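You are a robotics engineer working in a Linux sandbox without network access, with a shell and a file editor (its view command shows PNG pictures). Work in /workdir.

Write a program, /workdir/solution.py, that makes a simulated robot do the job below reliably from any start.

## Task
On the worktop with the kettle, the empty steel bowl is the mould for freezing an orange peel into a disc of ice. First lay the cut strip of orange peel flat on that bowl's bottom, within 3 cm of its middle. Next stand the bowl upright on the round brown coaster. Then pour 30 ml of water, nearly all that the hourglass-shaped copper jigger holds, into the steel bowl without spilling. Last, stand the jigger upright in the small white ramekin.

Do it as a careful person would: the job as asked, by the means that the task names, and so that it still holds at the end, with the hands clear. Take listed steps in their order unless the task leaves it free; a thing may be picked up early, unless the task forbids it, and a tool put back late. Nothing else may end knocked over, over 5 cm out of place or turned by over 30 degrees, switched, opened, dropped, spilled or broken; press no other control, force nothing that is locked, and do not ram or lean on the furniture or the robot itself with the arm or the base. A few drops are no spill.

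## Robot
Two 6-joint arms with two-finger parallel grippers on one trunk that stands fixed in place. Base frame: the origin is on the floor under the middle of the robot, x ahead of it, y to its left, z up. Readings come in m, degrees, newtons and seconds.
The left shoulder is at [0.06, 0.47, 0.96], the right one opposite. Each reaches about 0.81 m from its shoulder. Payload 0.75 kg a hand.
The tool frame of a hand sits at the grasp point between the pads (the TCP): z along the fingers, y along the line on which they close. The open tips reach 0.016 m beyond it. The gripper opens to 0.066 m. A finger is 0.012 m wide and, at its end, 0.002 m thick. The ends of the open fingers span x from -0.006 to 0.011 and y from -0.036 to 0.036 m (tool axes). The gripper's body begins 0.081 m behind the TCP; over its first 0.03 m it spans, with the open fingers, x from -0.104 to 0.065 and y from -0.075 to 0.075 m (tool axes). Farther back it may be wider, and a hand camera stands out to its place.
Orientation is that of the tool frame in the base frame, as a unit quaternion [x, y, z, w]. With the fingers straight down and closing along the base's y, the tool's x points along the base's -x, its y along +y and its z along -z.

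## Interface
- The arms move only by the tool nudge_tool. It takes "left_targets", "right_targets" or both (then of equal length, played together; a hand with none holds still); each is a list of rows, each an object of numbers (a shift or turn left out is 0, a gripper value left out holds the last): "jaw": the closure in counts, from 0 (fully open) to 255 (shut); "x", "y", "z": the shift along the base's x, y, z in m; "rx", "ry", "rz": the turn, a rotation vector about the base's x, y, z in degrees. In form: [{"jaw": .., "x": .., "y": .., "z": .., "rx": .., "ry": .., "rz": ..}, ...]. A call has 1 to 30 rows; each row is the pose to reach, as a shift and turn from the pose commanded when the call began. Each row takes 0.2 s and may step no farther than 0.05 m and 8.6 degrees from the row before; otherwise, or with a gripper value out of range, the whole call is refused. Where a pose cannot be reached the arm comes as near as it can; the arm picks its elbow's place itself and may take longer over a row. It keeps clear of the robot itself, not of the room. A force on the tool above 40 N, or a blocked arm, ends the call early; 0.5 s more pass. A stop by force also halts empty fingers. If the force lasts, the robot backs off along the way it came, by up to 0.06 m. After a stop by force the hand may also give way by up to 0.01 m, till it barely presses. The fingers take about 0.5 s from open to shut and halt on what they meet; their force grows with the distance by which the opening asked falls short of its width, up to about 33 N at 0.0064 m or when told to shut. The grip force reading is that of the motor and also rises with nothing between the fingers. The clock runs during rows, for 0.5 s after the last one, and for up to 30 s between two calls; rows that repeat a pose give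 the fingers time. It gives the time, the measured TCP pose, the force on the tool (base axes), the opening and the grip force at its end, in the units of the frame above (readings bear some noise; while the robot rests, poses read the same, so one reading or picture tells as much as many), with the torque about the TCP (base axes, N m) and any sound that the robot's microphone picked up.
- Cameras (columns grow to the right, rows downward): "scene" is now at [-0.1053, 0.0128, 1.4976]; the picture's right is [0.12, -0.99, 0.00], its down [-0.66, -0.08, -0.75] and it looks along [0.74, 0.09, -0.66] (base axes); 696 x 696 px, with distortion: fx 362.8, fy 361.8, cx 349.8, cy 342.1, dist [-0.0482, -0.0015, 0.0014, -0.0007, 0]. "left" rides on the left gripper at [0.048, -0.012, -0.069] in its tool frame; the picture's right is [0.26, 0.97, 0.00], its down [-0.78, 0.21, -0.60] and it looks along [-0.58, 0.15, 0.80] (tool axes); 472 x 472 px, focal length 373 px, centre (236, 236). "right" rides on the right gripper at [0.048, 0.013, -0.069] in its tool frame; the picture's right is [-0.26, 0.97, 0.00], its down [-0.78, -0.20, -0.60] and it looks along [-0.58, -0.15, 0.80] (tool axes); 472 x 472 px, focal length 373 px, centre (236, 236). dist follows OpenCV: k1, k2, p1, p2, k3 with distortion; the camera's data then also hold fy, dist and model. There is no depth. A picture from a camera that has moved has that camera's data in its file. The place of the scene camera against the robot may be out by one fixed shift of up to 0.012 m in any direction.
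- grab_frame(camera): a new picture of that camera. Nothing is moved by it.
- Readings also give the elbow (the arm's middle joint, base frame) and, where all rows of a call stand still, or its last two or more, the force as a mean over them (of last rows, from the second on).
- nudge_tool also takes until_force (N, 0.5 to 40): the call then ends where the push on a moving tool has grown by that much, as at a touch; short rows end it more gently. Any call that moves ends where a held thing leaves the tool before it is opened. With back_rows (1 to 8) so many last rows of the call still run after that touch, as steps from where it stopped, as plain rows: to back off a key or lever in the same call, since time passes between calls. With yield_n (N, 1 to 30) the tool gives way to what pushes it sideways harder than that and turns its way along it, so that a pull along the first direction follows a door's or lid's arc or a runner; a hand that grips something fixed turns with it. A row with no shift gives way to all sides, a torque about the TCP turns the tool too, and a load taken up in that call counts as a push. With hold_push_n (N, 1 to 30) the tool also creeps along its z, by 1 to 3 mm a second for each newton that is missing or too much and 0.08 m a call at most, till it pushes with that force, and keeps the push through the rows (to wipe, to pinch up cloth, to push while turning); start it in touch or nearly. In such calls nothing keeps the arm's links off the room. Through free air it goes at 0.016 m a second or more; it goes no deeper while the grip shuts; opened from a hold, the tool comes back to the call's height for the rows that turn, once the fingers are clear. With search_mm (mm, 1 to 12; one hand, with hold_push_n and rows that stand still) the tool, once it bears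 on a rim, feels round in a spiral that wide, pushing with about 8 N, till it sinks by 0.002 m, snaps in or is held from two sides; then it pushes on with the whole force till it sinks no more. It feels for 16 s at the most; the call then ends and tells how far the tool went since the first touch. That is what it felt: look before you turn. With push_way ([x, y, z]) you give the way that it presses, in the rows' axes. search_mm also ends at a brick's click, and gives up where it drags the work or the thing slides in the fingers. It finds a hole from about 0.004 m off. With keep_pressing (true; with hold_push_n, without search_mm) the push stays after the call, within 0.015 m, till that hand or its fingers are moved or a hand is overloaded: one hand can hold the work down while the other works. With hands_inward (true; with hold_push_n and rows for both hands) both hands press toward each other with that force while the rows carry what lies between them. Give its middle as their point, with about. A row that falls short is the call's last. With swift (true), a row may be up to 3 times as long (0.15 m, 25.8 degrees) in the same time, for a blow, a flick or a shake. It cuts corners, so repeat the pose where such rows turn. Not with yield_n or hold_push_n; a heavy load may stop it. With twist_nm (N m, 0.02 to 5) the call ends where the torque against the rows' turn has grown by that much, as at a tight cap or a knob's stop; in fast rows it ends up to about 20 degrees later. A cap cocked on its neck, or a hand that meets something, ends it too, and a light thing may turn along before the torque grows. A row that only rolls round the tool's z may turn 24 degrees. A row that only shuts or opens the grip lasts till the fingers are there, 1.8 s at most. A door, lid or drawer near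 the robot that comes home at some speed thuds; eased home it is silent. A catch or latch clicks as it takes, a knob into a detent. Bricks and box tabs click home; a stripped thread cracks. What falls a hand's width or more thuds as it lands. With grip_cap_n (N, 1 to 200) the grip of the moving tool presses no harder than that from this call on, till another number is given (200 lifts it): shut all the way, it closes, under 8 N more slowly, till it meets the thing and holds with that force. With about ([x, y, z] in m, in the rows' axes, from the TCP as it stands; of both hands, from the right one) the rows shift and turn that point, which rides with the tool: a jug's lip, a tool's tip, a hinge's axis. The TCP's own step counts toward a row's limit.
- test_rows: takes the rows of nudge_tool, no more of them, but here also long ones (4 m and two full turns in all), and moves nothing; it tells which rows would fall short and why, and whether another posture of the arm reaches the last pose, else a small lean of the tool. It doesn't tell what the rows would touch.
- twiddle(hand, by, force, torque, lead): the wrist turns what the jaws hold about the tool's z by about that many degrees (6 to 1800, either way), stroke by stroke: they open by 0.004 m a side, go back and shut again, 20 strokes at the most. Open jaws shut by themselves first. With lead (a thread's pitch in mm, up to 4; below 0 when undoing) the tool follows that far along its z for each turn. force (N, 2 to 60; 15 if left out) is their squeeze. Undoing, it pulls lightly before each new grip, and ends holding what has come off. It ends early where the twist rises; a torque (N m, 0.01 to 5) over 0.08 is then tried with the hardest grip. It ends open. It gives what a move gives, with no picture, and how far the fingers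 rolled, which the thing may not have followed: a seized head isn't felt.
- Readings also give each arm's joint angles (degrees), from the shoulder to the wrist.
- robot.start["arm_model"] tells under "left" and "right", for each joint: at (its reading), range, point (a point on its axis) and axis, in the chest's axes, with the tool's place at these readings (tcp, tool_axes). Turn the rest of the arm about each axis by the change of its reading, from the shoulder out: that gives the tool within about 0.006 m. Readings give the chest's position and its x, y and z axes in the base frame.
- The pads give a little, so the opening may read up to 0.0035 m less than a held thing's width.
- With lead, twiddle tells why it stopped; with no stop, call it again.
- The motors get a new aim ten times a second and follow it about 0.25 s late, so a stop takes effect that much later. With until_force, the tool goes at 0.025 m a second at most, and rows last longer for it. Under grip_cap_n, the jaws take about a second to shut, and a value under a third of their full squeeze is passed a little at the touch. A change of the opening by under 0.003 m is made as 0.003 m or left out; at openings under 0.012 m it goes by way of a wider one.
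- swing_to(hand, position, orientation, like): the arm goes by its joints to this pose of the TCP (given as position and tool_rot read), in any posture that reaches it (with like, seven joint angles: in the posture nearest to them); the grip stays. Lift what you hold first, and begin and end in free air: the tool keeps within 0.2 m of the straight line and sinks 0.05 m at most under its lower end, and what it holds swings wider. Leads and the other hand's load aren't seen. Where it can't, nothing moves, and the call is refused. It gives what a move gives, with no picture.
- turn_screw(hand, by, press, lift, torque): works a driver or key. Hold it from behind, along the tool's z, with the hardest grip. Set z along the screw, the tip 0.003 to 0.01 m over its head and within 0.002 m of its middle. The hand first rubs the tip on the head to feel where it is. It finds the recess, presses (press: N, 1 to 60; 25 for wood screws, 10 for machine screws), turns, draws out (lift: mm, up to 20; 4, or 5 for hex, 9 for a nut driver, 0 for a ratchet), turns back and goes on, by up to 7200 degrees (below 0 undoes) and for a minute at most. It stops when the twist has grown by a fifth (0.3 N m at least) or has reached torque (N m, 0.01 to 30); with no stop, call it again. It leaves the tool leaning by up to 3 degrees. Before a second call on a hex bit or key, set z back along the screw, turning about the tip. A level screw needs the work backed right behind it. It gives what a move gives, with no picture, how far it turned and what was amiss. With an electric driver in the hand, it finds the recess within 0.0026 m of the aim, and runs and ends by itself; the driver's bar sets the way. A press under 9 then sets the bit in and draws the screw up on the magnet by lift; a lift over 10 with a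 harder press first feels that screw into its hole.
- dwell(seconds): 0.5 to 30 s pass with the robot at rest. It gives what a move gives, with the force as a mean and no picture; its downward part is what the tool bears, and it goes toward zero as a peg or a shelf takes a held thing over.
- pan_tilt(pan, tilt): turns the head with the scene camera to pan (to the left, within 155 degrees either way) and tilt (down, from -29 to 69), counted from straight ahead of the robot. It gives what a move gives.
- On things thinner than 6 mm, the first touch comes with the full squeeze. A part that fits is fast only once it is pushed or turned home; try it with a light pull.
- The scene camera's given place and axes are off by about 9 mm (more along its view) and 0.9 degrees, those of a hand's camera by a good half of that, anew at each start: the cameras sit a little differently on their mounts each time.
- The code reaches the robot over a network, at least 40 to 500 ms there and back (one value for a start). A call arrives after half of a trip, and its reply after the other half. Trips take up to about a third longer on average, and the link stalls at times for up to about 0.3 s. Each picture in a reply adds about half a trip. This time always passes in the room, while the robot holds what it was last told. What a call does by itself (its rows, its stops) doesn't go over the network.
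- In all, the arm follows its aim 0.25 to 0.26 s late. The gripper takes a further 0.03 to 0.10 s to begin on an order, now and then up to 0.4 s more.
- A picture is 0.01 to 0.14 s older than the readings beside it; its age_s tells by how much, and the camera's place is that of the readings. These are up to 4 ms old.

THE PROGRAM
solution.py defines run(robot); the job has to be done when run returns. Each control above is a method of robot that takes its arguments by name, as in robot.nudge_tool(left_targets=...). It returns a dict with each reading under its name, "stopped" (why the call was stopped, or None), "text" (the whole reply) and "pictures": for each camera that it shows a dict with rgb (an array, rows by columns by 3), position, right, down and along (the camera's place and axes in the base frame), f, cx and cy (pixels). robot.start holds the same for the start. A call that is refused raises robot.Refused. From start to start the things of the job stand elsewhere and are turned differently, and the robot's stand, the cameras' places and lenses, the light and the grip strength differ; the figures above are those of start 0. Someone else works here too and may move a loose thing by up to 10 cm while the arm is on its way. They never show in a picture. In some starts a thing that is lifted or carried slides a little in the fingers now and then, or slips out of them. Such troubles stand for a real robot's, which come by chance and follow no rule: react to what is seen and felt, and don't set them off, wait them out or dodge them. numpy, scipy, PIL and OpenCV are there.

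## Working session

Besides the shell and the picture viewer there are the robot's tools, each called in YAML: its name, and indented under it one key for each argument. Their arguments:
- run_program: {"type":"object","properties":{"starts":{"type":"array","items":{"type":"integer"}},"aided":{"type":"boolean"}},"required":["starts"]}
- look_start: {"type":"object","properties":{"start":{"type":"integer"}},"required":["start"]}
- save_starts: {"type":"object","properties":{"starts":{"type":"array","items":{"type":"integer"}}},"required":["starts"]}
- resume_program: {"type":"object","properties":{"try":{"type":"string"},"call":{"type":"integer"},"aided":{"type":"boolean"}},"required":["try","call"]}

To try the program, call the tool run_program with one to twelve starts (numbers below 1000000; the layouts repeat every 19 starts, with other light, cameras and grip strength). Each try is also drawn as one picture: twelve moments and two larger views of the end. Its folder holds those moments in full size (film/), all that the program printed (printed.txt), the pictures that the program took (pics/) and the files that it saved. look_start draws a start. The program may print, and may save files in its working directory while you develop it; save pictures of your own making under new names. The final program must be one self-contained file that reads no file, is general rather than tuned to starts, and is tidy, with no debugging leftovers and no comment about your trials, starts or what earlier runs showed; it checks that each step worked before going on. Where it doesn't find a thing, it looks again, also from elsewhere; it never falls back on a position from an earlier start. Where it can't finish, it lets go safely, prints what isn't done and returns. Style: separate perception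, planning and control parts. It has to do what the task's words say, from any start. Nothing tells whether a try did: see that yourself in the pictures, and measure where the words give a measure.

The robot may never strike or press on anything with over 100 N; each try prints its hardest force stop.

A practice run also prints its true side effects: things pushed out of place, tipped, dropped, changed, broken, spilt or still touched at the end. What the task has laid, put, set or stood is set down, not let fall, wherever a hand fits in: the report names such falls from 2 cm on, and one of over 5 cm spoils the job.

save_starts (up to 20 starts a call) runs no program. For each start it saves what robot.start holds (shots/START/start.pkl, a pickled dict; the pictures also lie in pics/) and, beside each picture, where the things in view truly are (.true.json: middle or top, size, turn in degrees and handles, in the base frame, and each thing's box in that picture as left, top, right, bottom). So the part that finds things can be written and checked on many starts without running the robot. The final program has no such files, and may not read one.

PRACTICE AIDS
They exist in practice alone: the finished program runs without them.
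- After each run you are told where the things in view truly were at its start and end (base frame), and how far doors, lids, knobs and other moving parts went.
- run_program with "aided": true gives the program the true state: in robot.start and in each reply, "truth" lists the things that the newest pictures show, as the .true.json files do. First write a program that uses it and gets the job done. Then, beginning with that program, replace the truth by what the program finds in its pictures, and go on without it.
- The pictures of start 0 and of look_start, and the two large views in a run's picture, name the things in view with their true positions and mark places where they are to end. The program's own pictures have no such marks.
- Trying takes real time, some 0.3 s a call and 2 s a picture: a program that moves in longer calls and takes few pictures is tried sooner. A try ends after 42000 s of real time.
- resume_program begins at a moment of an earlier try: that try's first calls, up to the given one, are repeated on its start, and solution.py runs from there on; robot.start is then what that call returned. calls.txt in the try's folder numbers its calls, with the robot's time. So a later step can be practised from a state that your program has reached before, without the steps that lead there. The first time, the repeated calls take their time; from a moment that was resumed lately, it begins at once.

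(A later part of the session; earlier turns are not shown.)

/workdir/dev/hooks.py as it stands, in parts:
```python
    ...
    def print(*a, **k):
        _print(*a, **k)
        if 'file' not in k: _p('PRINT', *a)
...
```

```bash
cd /workdir; ls runs | tr '\n' ' '; ls runs/025_start12/pics | wc -l;  ls runs/021_start12/pics | wc -l; ls runs/029_start204 runs/029_start204/film; cat runs/025_start12/dev.txt | cut -c1-220 | head -40
```

```text
002_start0 003_start0 003_start12 003_start14 004_start12 005_start12 006_start12 006_start15 006_start18 006_start9 007_start12 008_start12 009_start12 010_start12 011_start12 012_start12 013_start12 014_start12 015_start12 016_start12 017_start12 018_start12 019_start12 020_start12 021_start12 022_start12 023_start12 024_start12 025_start12 026_start101 026_start115 026_start116 027_start115 028_start115 029_start190 029_start191 029_start193 029_start194 029_start195 029_start197 029_start198 029_start199 029_start200 029_start201 029_start203 029_start204 66
6
runs/029_start204:
calls.txt
dev.txt
film
film.png
looks.pkl
pics
printed.txt
solution.py

runs/029_start204/film:
00_0s.png
01_10s.png
02_38s.png
03_56s.png
04_80s.png
05_97s.png
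06_123s.png
07_149s.png
08_176s.png
09_204s.png
10_248s.png
11_273s.png
[3 182s]    travel left [0.397 0.165 1.13 ] err (2 -0 -2) q [-40.  17.  55.  -6. 101.  31.]
[8 191s]    travel right [0.378 0.086 1.039] err (-1 0 1) q [ 66.  28.  69. -31.  37.  40.]
[14 199s] 0 0.0 [0.438, 0.087, 0.924] 0.929 [[0.468, 0.084, 0.924], [0.466, 0.105, 0.927], [0.407, 0.096, 0.926], [0.421, 0.065, 0.927]] None | [0.441, 0.081, 0.944] 96.0 0
[15 199s] 1 0.0 [0.438, 0.087, 0.924] 0.929 [[0.468, 0.084, 0.924], [0.466, 0.105, 0.927], [0.407, 0.096, 0.926], [0.421, 0.065, 0.927]] None | [0.441, 0.081, 0.944] 96.0 0
[17 201s] 2 1.7 [0.438, 0.087, 0.924] 0.929 [[0.468, 0.083, 0.924], [0.466, 0.104, 0.927], [0.407, 0.096, 0.926], [0.421, 0.066, 0.927]] None | [0.441, 0.081, 0.944] 96.0 0
[18 201s] 3 1.7 [0.438, 0.087, 0.924] 0.929 [[0.468, 0.083, 0.924], [0.466, 0.104, 0.927], [0.407, 0.096, 0.926], [0.421, 0.065, 0.927]] None | [0.441, 0.081, 0.944] 96.0 0
[20 203s] 4 3.4 [0.438, 0.087, 0.924] 0.929 [[0.468, 0.083, 0.924], [0.466, 0.104, 0.927], [0.407, 0.096, 0.926], [0.421, 0.066, 0.927]] None | [0.441, 0.081, 0.944] 96.0 0
[21 203s] 5 3.4 [0.438, 0.087, 0.924] 0.929 [[0.468, 0.083, 0.924], [0.466, 0.104, 0.927], [0.407, 0.096, 0.926], [0.421, 0.066, 0.927]] None | [0.441, 0.081, 0.944] 96.0 0
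[23 205s] 6 5.2 [0.438, 0.086, 0.924] 0.929 [[0.468, 0.083, 0.924], [0.466, 0.104, 0.927], [0.407, 0.096, 0.926], [0.421, 0.065, 0.927]] None | [0.44, 0.081, 0.944] 96.0 0
[24 205s] 7 5.2 [0.438, 0.086, 0.924] 0.929 [[0.468, 0.082, 0.924], [0.466, 0.104, 0.927], [0.407, 0.096, 0.926], [0.421, 0.065, 0.927]] None | [0.44, 0.081, 0.944] 96.0 0
[26 206s] 8 6.9 [0.438, 0.086, 0.924] 0.929 [[0.468, 0.083, 0.924], [0.466, 0.104, 0.927], [0.407, 0.096, 0.926], [0.421, 0.065, 0.927]] None | [0.44, 0.081, 0.944] 96.0 0
[27 206s] 9 6.9 [0.438, 0.086, 0.924] 0.929 [[0.468, 0.082, 0.924], [0.466, 0.103, 0.927], [0.407, 0.096, 0.926], [0.421, 0.065, 0.927]] None | [0.44, 0.081, 0.944] 96.0 0
[29 208s] 10 8.5 [0.438, 0.086, 0.924] 0.929 [[0.468, 0.083, 0.924], [0.466, 0.104, 0.927], [0.407, 0.096, 0.926], [0.421, 0.065, 0.927]] None | [0.44, 0.081, 0.944] 96.0 0
[30 208s] 11 8.5 [0.438, 0.086, 0.924] 0.929 [[0.468, 0.083, 0.924], [0.466, 0.104, 0.927], [0.407, 0.096, 0.926], [0.421, 0.065, 0.927]] None | [0.44, 0.081, 0.944] 96.0 0
[32 210s] 12 10.3 [0.438, 0.086, 0.924] 0.929 [[0.468, 0.083, 0.924], [0.466, 0.104, 0.927], [0.407, 0.096, 0.926], [0.421, 0.065, 0.927]] None | [0.44, 0.081, 0.944] 96.0 0
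[33 210s] 13 10.3 [0.438, 0.086, 0.924] 0.929 [[0.468, 0.082, 0.924], [0.466, 0.104, 0.927], [0.407, 0.096, 0.926], [0.421, 0.065, 0.927]] None | [0.44, 0.081, 0.944] 96.0 0
[35 211s] 14 12.0 [0.438, 0.086, 0.924] 0.929 [[0.468, 0.083, 0.924], [0.466, 0.104, 0.927], [0.407, 0.096, 0.926], [0.421, 0.065, 0.927]] None | [0.44, 0.081, 0.944] 96.0 0
[36 211s] 15 12.0 [0.438, 0.086, 0.924] 0.929 [[0.468, 0.083, 0.924], [0.465, 0.104, 0.927], [0.407, 0.095, 0.926], [0.421, 0.065, 0.927]] None | [0.44, 0.081, 0.944] 96.0 0
[38 213s] 16 13.7 [0.438, 0.086, 0.924] 0.929 [[0.468, 0.083, 0.924], [0.466, 0.104, 0.927], [0.407, 0.096, 0.926], [0.421, 0.065, 0.927]] None | [0.44, 0.081, 0.944] 96.0 0
[39 213s] 17 13.7 [0.438, 0.086, 0.924] 0.929 [[0.468, 0.082, 0.924], [0.466, 0.103, 0.927], [0.407, 0.096, 0.926], [0.421, 0.065, 0.927]] None | [0.44, 0.081, 0.944] 96.0 0
[41 215s] 18 15.4 [0.438, 0.086, 0.924] 0.929 [[0.468, 0.083, 0.924], [0.466, 0.104, 0.927], [0.407, 0.096, 0.926], [0.421, 0.065, 0.927]] None | [0.44, 0.081, 0.944] 96.0 0
[42 215s] 19 15.4 [0.438, 0.086, 0.924] 0.929 [[0.468, 0.083, 0.924], [0.466, 0.104, 0.927], [0.407, 0.096, 0.926], [0.421, 0.065, 0.927]] None | [0.44, 0.081, 0.944] 96.0 0
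[44 217s] 20 17.2 [0.438, 0.086, 0.924] 0.929 [[0.468, 0.083, 0.924], [0.466, 0.104, 0.927], [0.407, 0.096, 0.926], [0.421, 0.065, 0.927]] None | [0.44, 0.081, 0.944] 96.0 0
[45 217s] 21 17.2 [0.438, 0.086, 0.924] 0.929 [[0.468, 0.083, 0.924], [0.465, 0.104, 0.927], [0.407, 0.095, 0.926], [0.413, 0.07, 0.928]] None | [0.44, 0.081, 0.944] 96.0 0
[47 218s] 22 18.9 [0.438, 0.086, 0.924] 0.929 [[0.468, 0.082, 0.924], [0.466, 0.103, 0.927], [0.407, 0.096, 0.926], [0.421, 0.065, 0.927]] None | [0.44, 0.081, 0.944] 96.0 0
[48 218s] 23 18.9 [0.438, 0.086, 0.924] 0.929 [[0.468, 0.083, 0.924], [0.465, 0.104, 0.927], [0.407, 0.095, 0.926], [0.421, 0.065, 0.927]] None | [0.44, 0.081, 0.944] 96.0 0
[50 220s] 24 20.6 [0.438, 0.086, 0.924] 0.929 [[0.468, 0.083, 0.924], [0.466, 0.104, 0.927], [0.407, 0.096, 0.926], [0.421, 0.065, 0.927]] None | [0.44, 0.081, 0.944] 96.0 0
[51 220s] 25 20.6 [0.438, 0.086, 0.924] 0.929 [[0.468, 0.082, 0.924], [0.466, 0.103, 0.927], [0.407, 0.096, 0.926], [0.42, 0.065, 0.927]] None | [0.44, 0.081, 0.944] 96.0 0
[53 222s] 26 22.2 [0.438, 0.086, 0.924] 0.928 [[0.468, 0.083, 0.924], [0.465, 0.104, 0.927], [0.407, 0.095, 0.926], [0.421, 0.065, 0.927]] None | [0.44, 0.081, 0.944] 96.0 0
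[54 222s] 27 22.2 [0.438, 0.086, 0.924] 0.929 [[0.468, 0.083, 0.924], [0.465, 0.104, 0.927], [0.407, 0.095, 0.926], [0.421, 0.065, 0.927]] None | [0.44, 0.081, 0.944] 96.0 0
[56 223s] 28 23.9 [0.438, 0.086, 0.924] 0.929 [[0.468, 0.083, 0.924], [0.465, 0.104, 0.927], [0.407, 0.095, 0.926], [0.421, 0.065, 0.927]] None | [0.44, 0.081, 0.944] 96.0 0
[57 223s] 29 23.9 [0.438, 0.086, 0.924] 0.929 [[0.468, 0.084, 0.924], [0.465, 0.105, 0.927], [0.407, 0.095, 0.926], [0.421, 0.065, 0.927]] None | [0.44, 0.081, 0.944] 96.0 0
```

```bash
cd /workdir; python3 - <<'EOF'
import cv2, glob, numpy as np
fs = sorted(glob.glob('runs/025_start12/pics/*left.png'))[2:]; print(len(fs))
ims=[]
for k in (0,2,4,6,8,10,12,14,16,18,22,28):
    im = cv2.imread(fs[k])[20:270, 110:360]; im = cv2.resize(im, None, fx=1.9, fy=1.9, interpolation=cv2.INTER_CUBIC); cv2.putText(im, '%.1fs' % (k*.86), (5,20), 0, .7, (0,255,0), 2); ims.append(im)
cv2.imwrite('pics/v.png', np.vstack([np.hstack(ims[i:i+4]) for i in (0,4,8)]))
EOF
```

```text
29
```

View /workdir/pics/v.png

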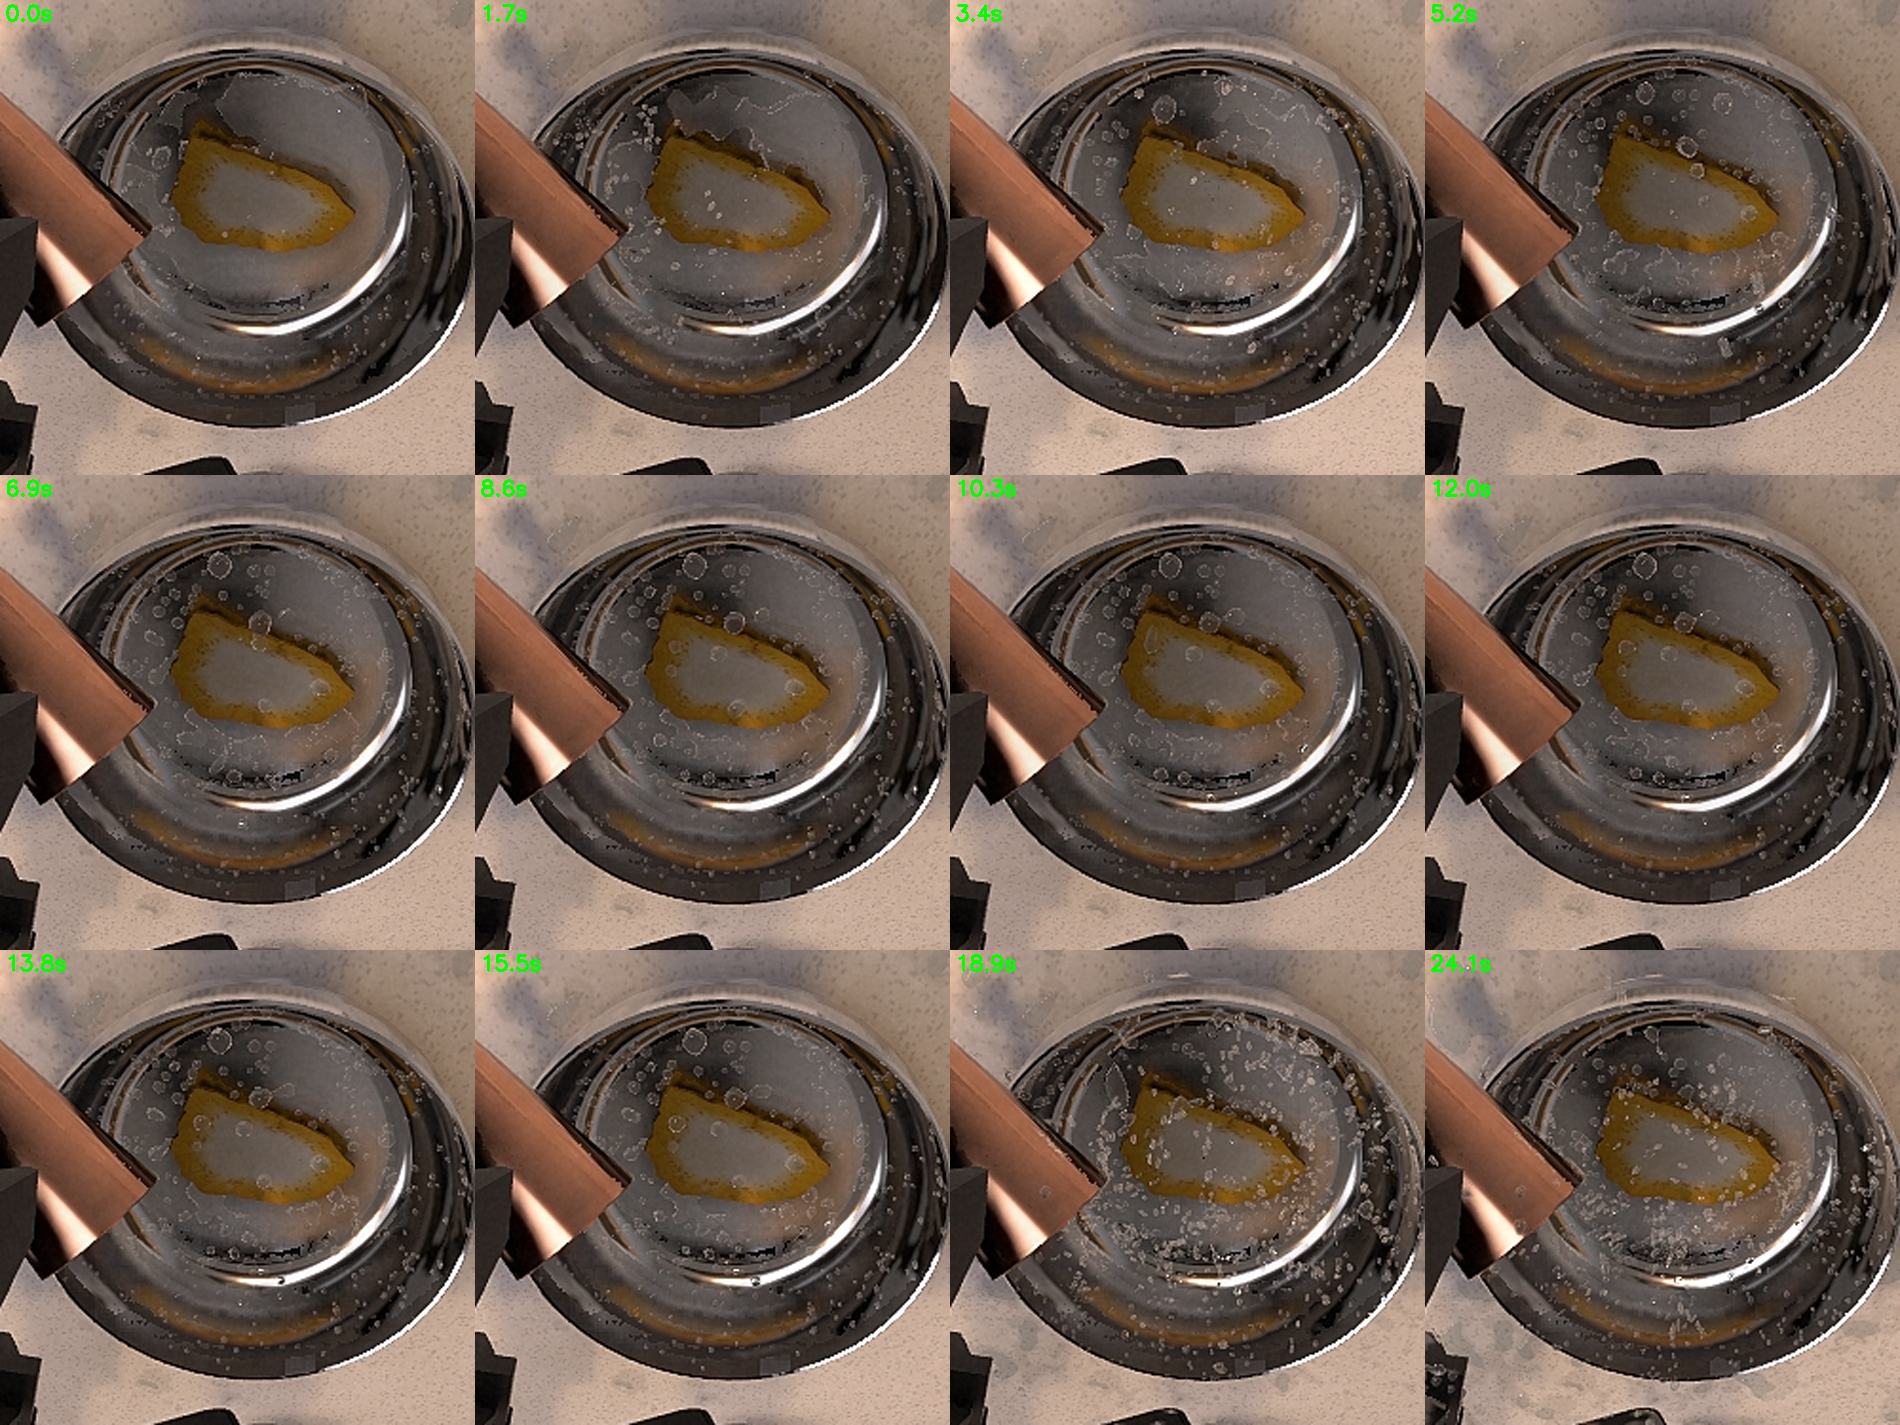

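```bash
cd /workdir; for r in 014 015 016 017 018 019 020 021 022 023 024; do echo $r $(ls runs/${r}_start12/pics | grep -c left.png) $(ls runs/${r}_start12/pics | grep -c scene.png) $(tail -1 runs/${r}_start12/calls.txt); done; cat dev/x4.py; python3 - <<'EOF'
import cv2, glob, numpy as np
ims=[]
for r in ('017','018','019','020','022','023'):
    fs = sorted(glob.glob(f'runs/{r}_start12/pics/*left.png'))
    for f in (fs[-3], fs[-1]):
        im = cv2.imread(f)[20:270, 110:360]; im = cv2.resize(im, None, fx=1.9, fy=1.9, interpolation=cv2.INTER_CUBIC); cv2.putText(im, r + ' ' + f[-12:-9], (5,20), 0, .7, (0,255,0), 2); ims.append(im)
cv2.imwrite('pics/v.png', np.vstack([np.hstack(ims[i:i+4]) for i in (0,4,8)]))
EOF
```

```text
014 0 2 161 208.1 s grab_frame
015 0 2 172 226.7 s grab_frame
016 0 3 185 241.0 s grab_frame
017 0 3 184 237.5 s grab_frame
018 17 1 191 241.5 s grab_frame
019 0 2 165 219.1 s grab_frame
020 0 2 166 221.5 s grab_frame
021 0 2 170 226.6 s grab_frame
022 0 2 168 223.0 s grab_frame
023 0 2 168 223.6 s grab_frame
024 2 0 157 199.9 s grab_frame
def course_of(hold, tilt, way, back, side):
    global LIP_RADIUS
    LIP_RADIUS = np.hypot(back, side)
    return pouring_course(hold, tilt, way, np.sign(way) * np.degrees(np.arctan2(side, back)))
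def run(robot):
    job = _S['job'] = seeded(robot); arm = job.arms['right']
    b = job.world.foot('bowl'); hold = facing(arm.load.pose); park = Pose(np.array([0.38, -0.33, 1.1]), pointing(20, 33))
    course, fall = course_of(hold, 75, WAY, BACK, SIDE)
    plan = arm.planner._best([(abs(s) / 40, [Pose(b, about_z(arm.planner.bearing(b) + s)) @ t for t in course]) for s in range(-96, 97, 12)], arm.joints, 0.024, arm.load, ('bowl',))
    poses = plan.poses; J = [p @ hold for p in poses]
    lips = np.array([j.to_outer(JIGGER.radius * level(WAY) + UP * JIGGER.height) for j in J]) - b
    print('cost %.1f' % plan.cost, 'lip', lips[0, :2].round(3), 'heading %.0f' % heading(J[-1].R[:, 2]), (lips[5:, 2] * 1000).round())
    arm.travel(park); job.link.picture('scene')
    arm.travel(poses[0])
    def go(ps, pace, stride=24): arm.follow(np.array([arm.joints] + [joints_for('right', p) for p in ps]), pace, stride)
    go(poses[:6], CALM, 5); arm.settle(poses[5], 0.003); t0 = job.link.readings['time']
    go(poses[6:], PACE); print('took %.1f' % (job.link.readings['time'] - t0 - 0.7), 'tilt %.1f' % angle_between((arm.pose @ hold).R[:, 2], UP), (arm.pose.p - poses[-1].p).round(3))
    robot.dwell(seconds=2)
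    go([p.shifted(UP * 0.04) for p in poses[-3:3:-1]] + [poses[0].shifted(UP * 0.02)], CALM, 6); arm.travel(park); job.link.picture('scene')Traceback (most recent call last):
  File "<stdin>", line 5, in <module>
IndexError: list index out of range
```

View /workdir/pics/v.png

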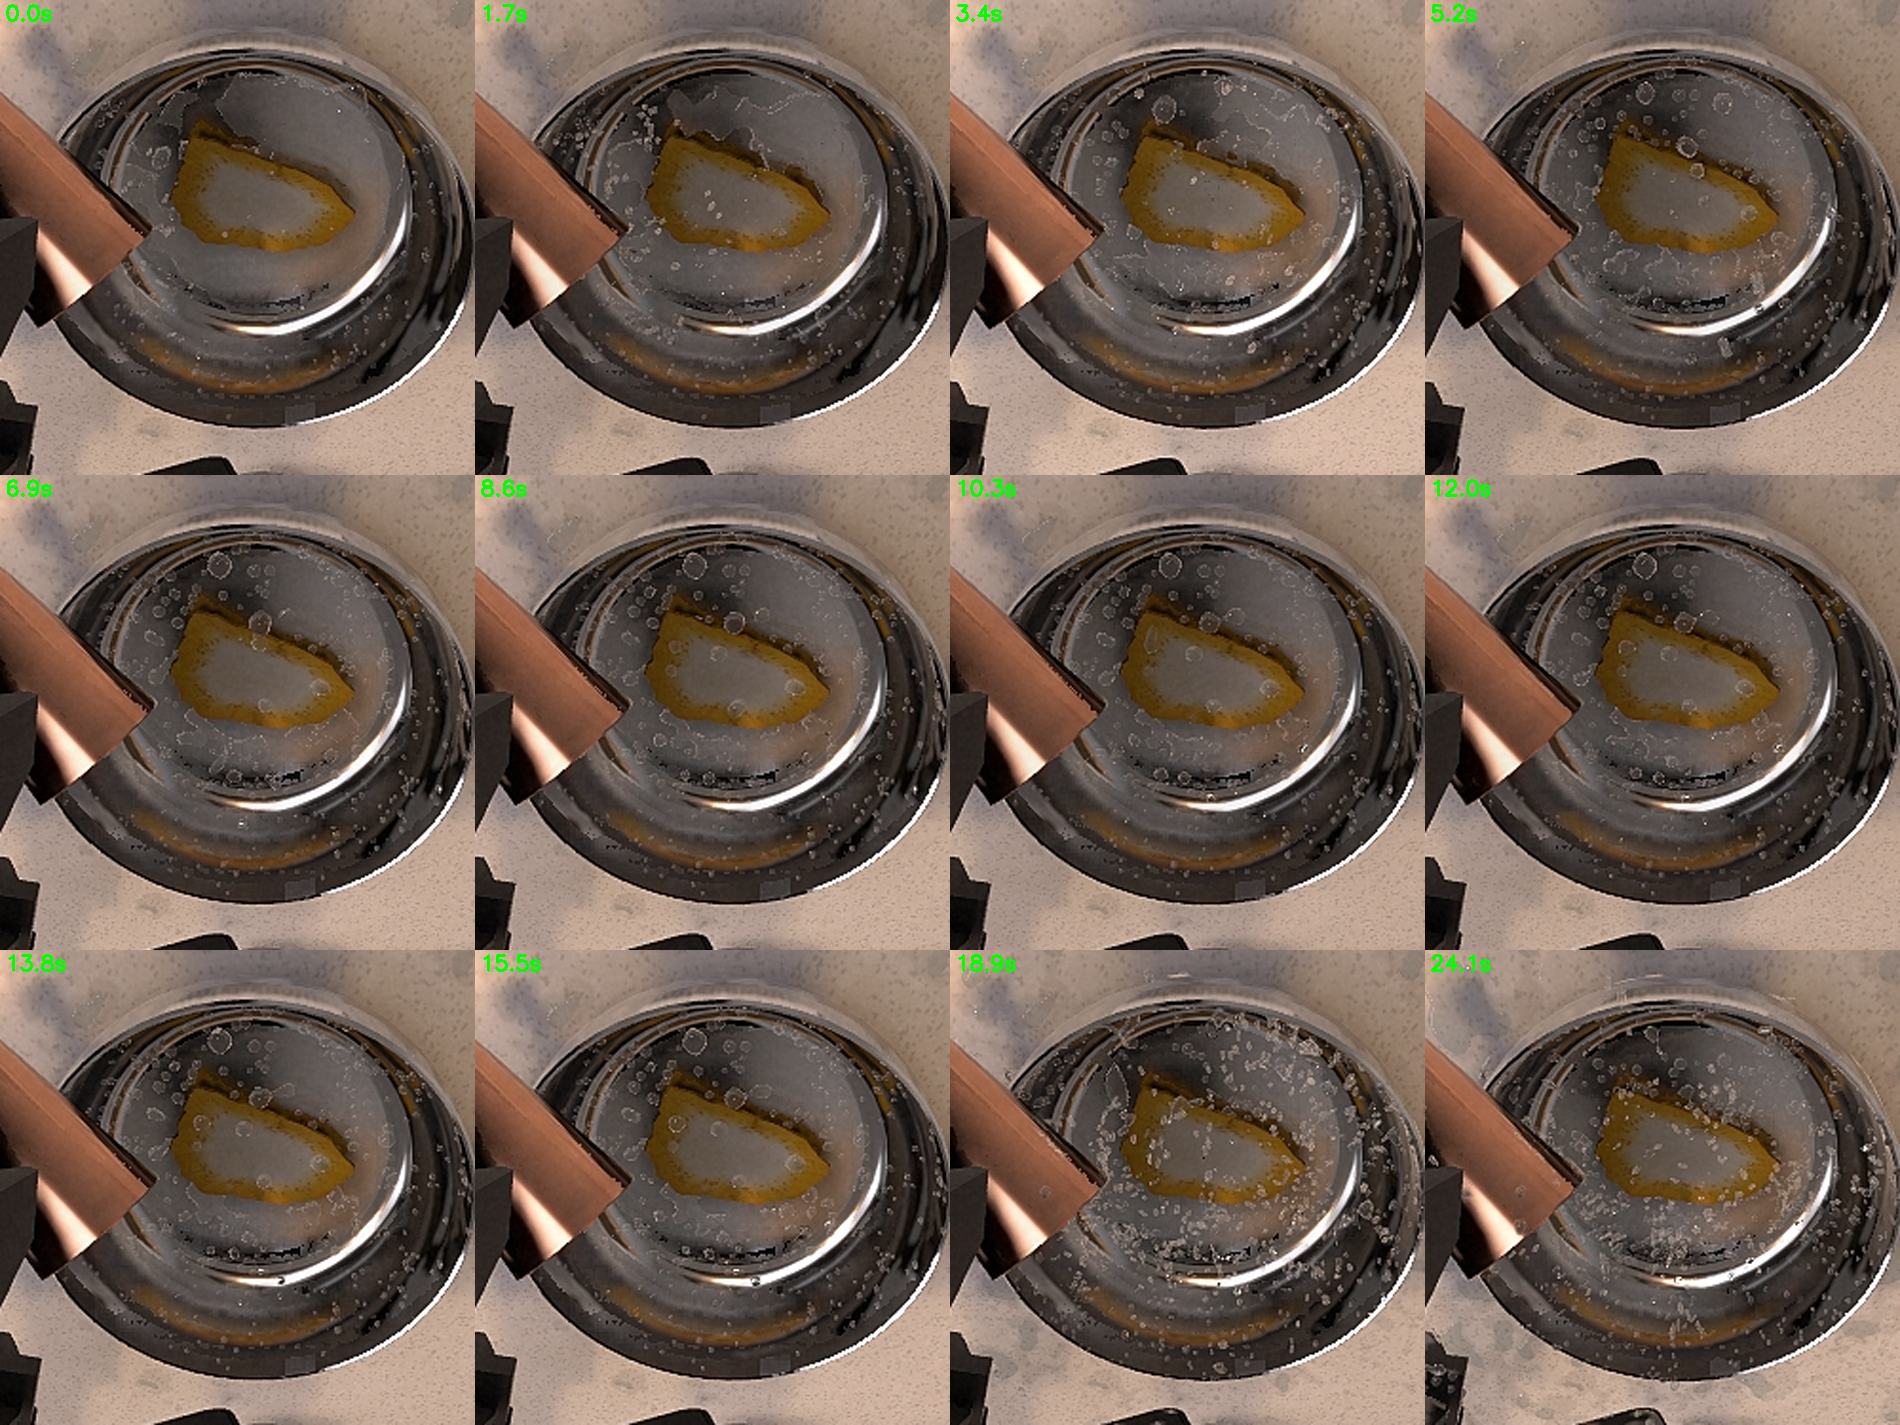

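```bash
cd /workdir; tail -42 runs/018_start12/calls.txt | grep grab | tr '\n' ';'; python3 - <<'EOF'
import cv2, glob, numpy as np
ims=[]
fs = sorted(glob.glob(f'runs/018_start12/pics/*left.png'))
for f in [fs[k] for k in (5,7,9,11,13,16)]:
    im = cv2.imread(f); im = cv2.resize(im, None, fx=1.3, fy=1.3, interpolation=cv2.INTER_CUBIC); cv2.putText(im, f[-12:-9], (5,20), 0, .7, (0,255,0), 2); ims.append(im)
cv2.imwrite('pics/v.png', np.vstack([np.hstack(ims[i:i+3]) for i in (0,3)]))
EOF
```

```text
155 196.8 s grab_frame;157 198.9 s grab_frame;158 199.2 s grab_frame;160 201.3 s grab_frame;161 201.6 s grab_frame;163 203.7 s grab_frame;164 204.0 s grab_frame;166 206.1 s grab_frame;167 206.4 s grab_frame;169 208.5 s grab_frame;170 208.8 s grab_frame;172 210.9 s grab_frame;173 211.2 s grab_frame;175 213.3 s grab_frame;176 213.6 s grab_frame;178 216.5 s grab_frame;181 224.6 s grab_frame;191 241.5 s grab_frame;
```

View /workdir/pics/v.png

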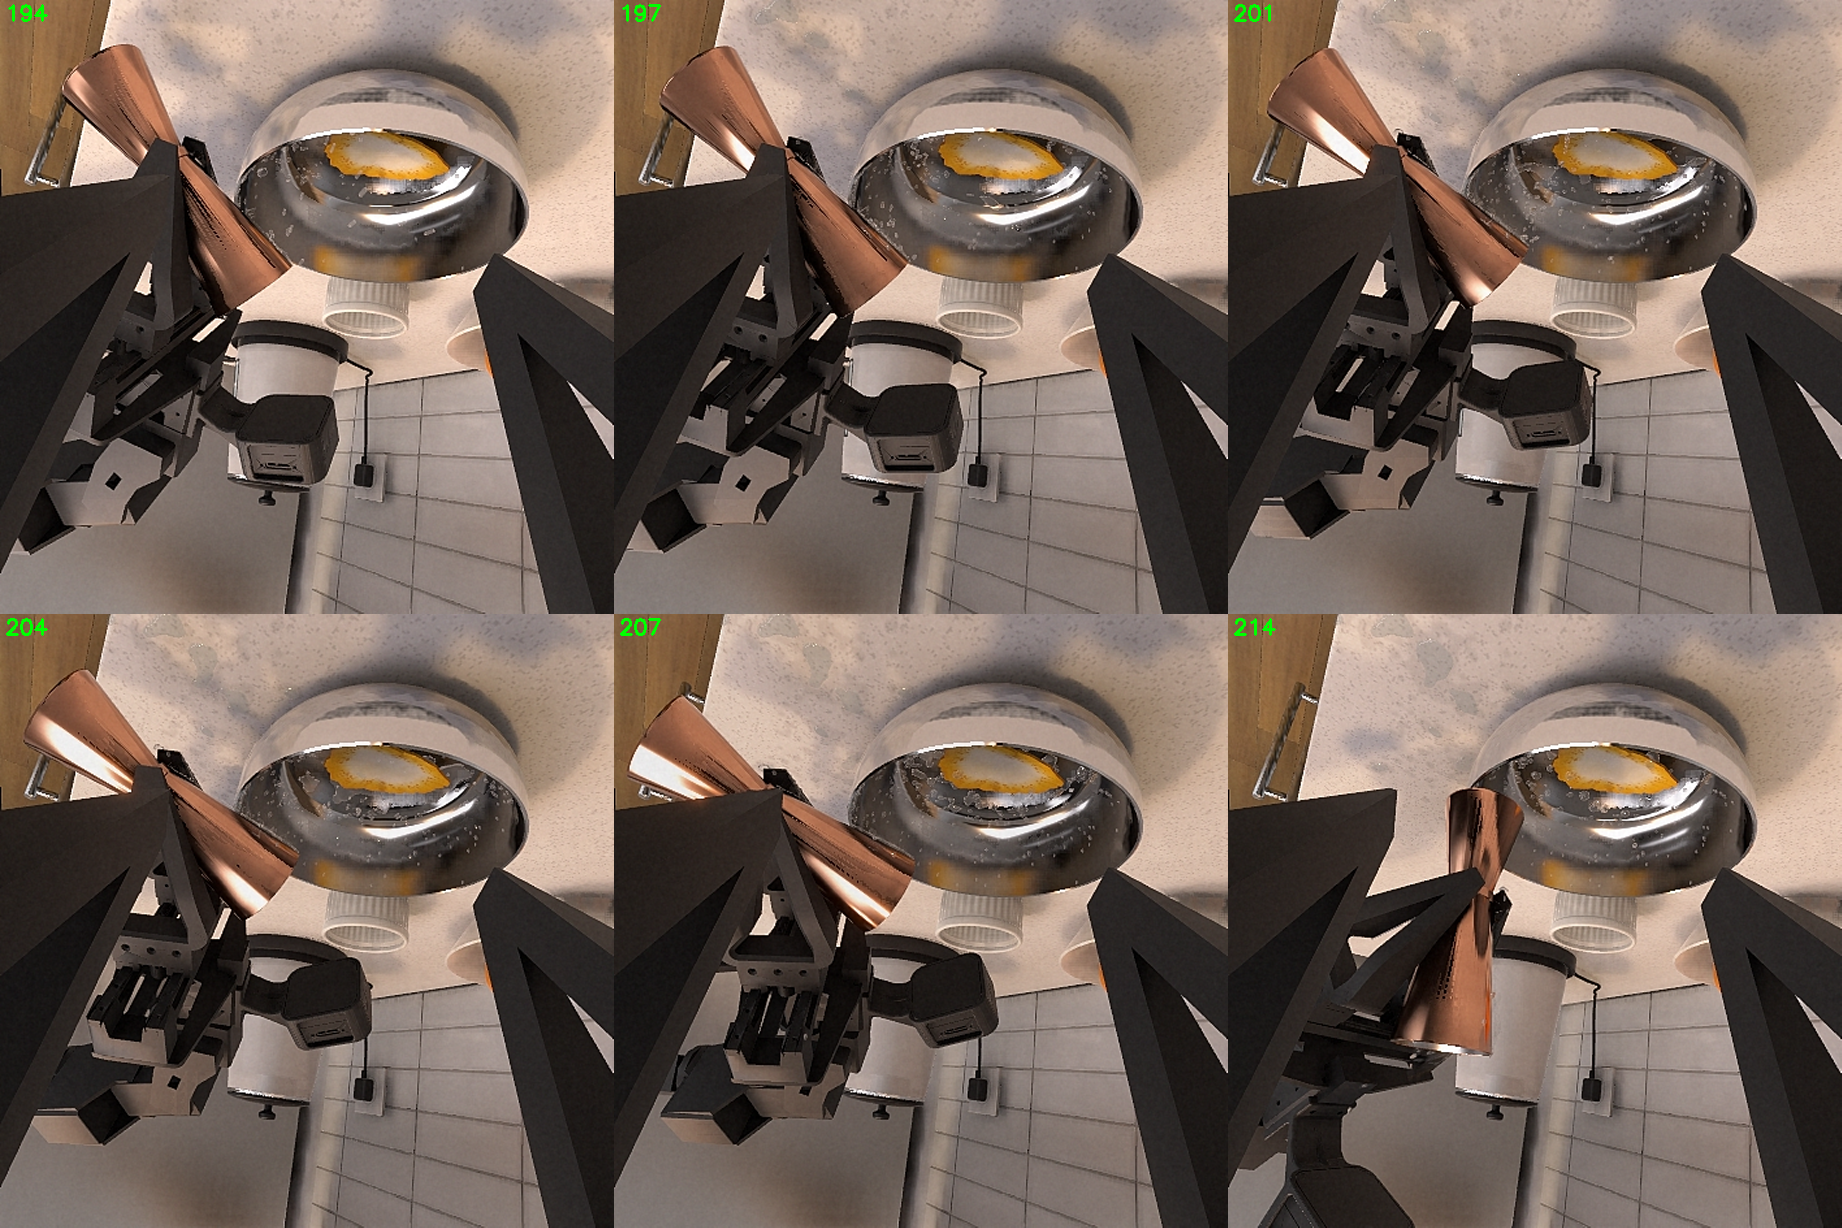

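```bash
cd /workdir && ls && ls runs | tail -30 && wc -l src/* && cat build.sh
```

```text
build.sh
dev
pics
runs
shots
solution.py
src
start0
summ.py
013_start12
014_start12
015_start12
016_start12
017_start12
018_start12
019_start12
020_start12
021_start12
022_start12
023_start12
024_start12
025_start12
026_start101
026_start115
026_start116
027_start115
028_start115
029_start190
029_start191
029_start193
029_start194
029_start195
029_start197
029_start198
029_start199
029_start200
029_start201
029_start203
029_start204
  193 src/a_head.py
  389 src/b_see.py
  332 src/c_world.py
  336 src/d_plan.py
  162 src/e_arm.py
  449 src/f_job.py
 1861 total
#!/bin/bash
cd /workdir
cat src/[a-f]_*.py > solution.py
[ "$1" = dev ] && cat dev/hooks.py >> solution.py
python3 -c "compile(open('solution.py').read(),'s','exec')"
```

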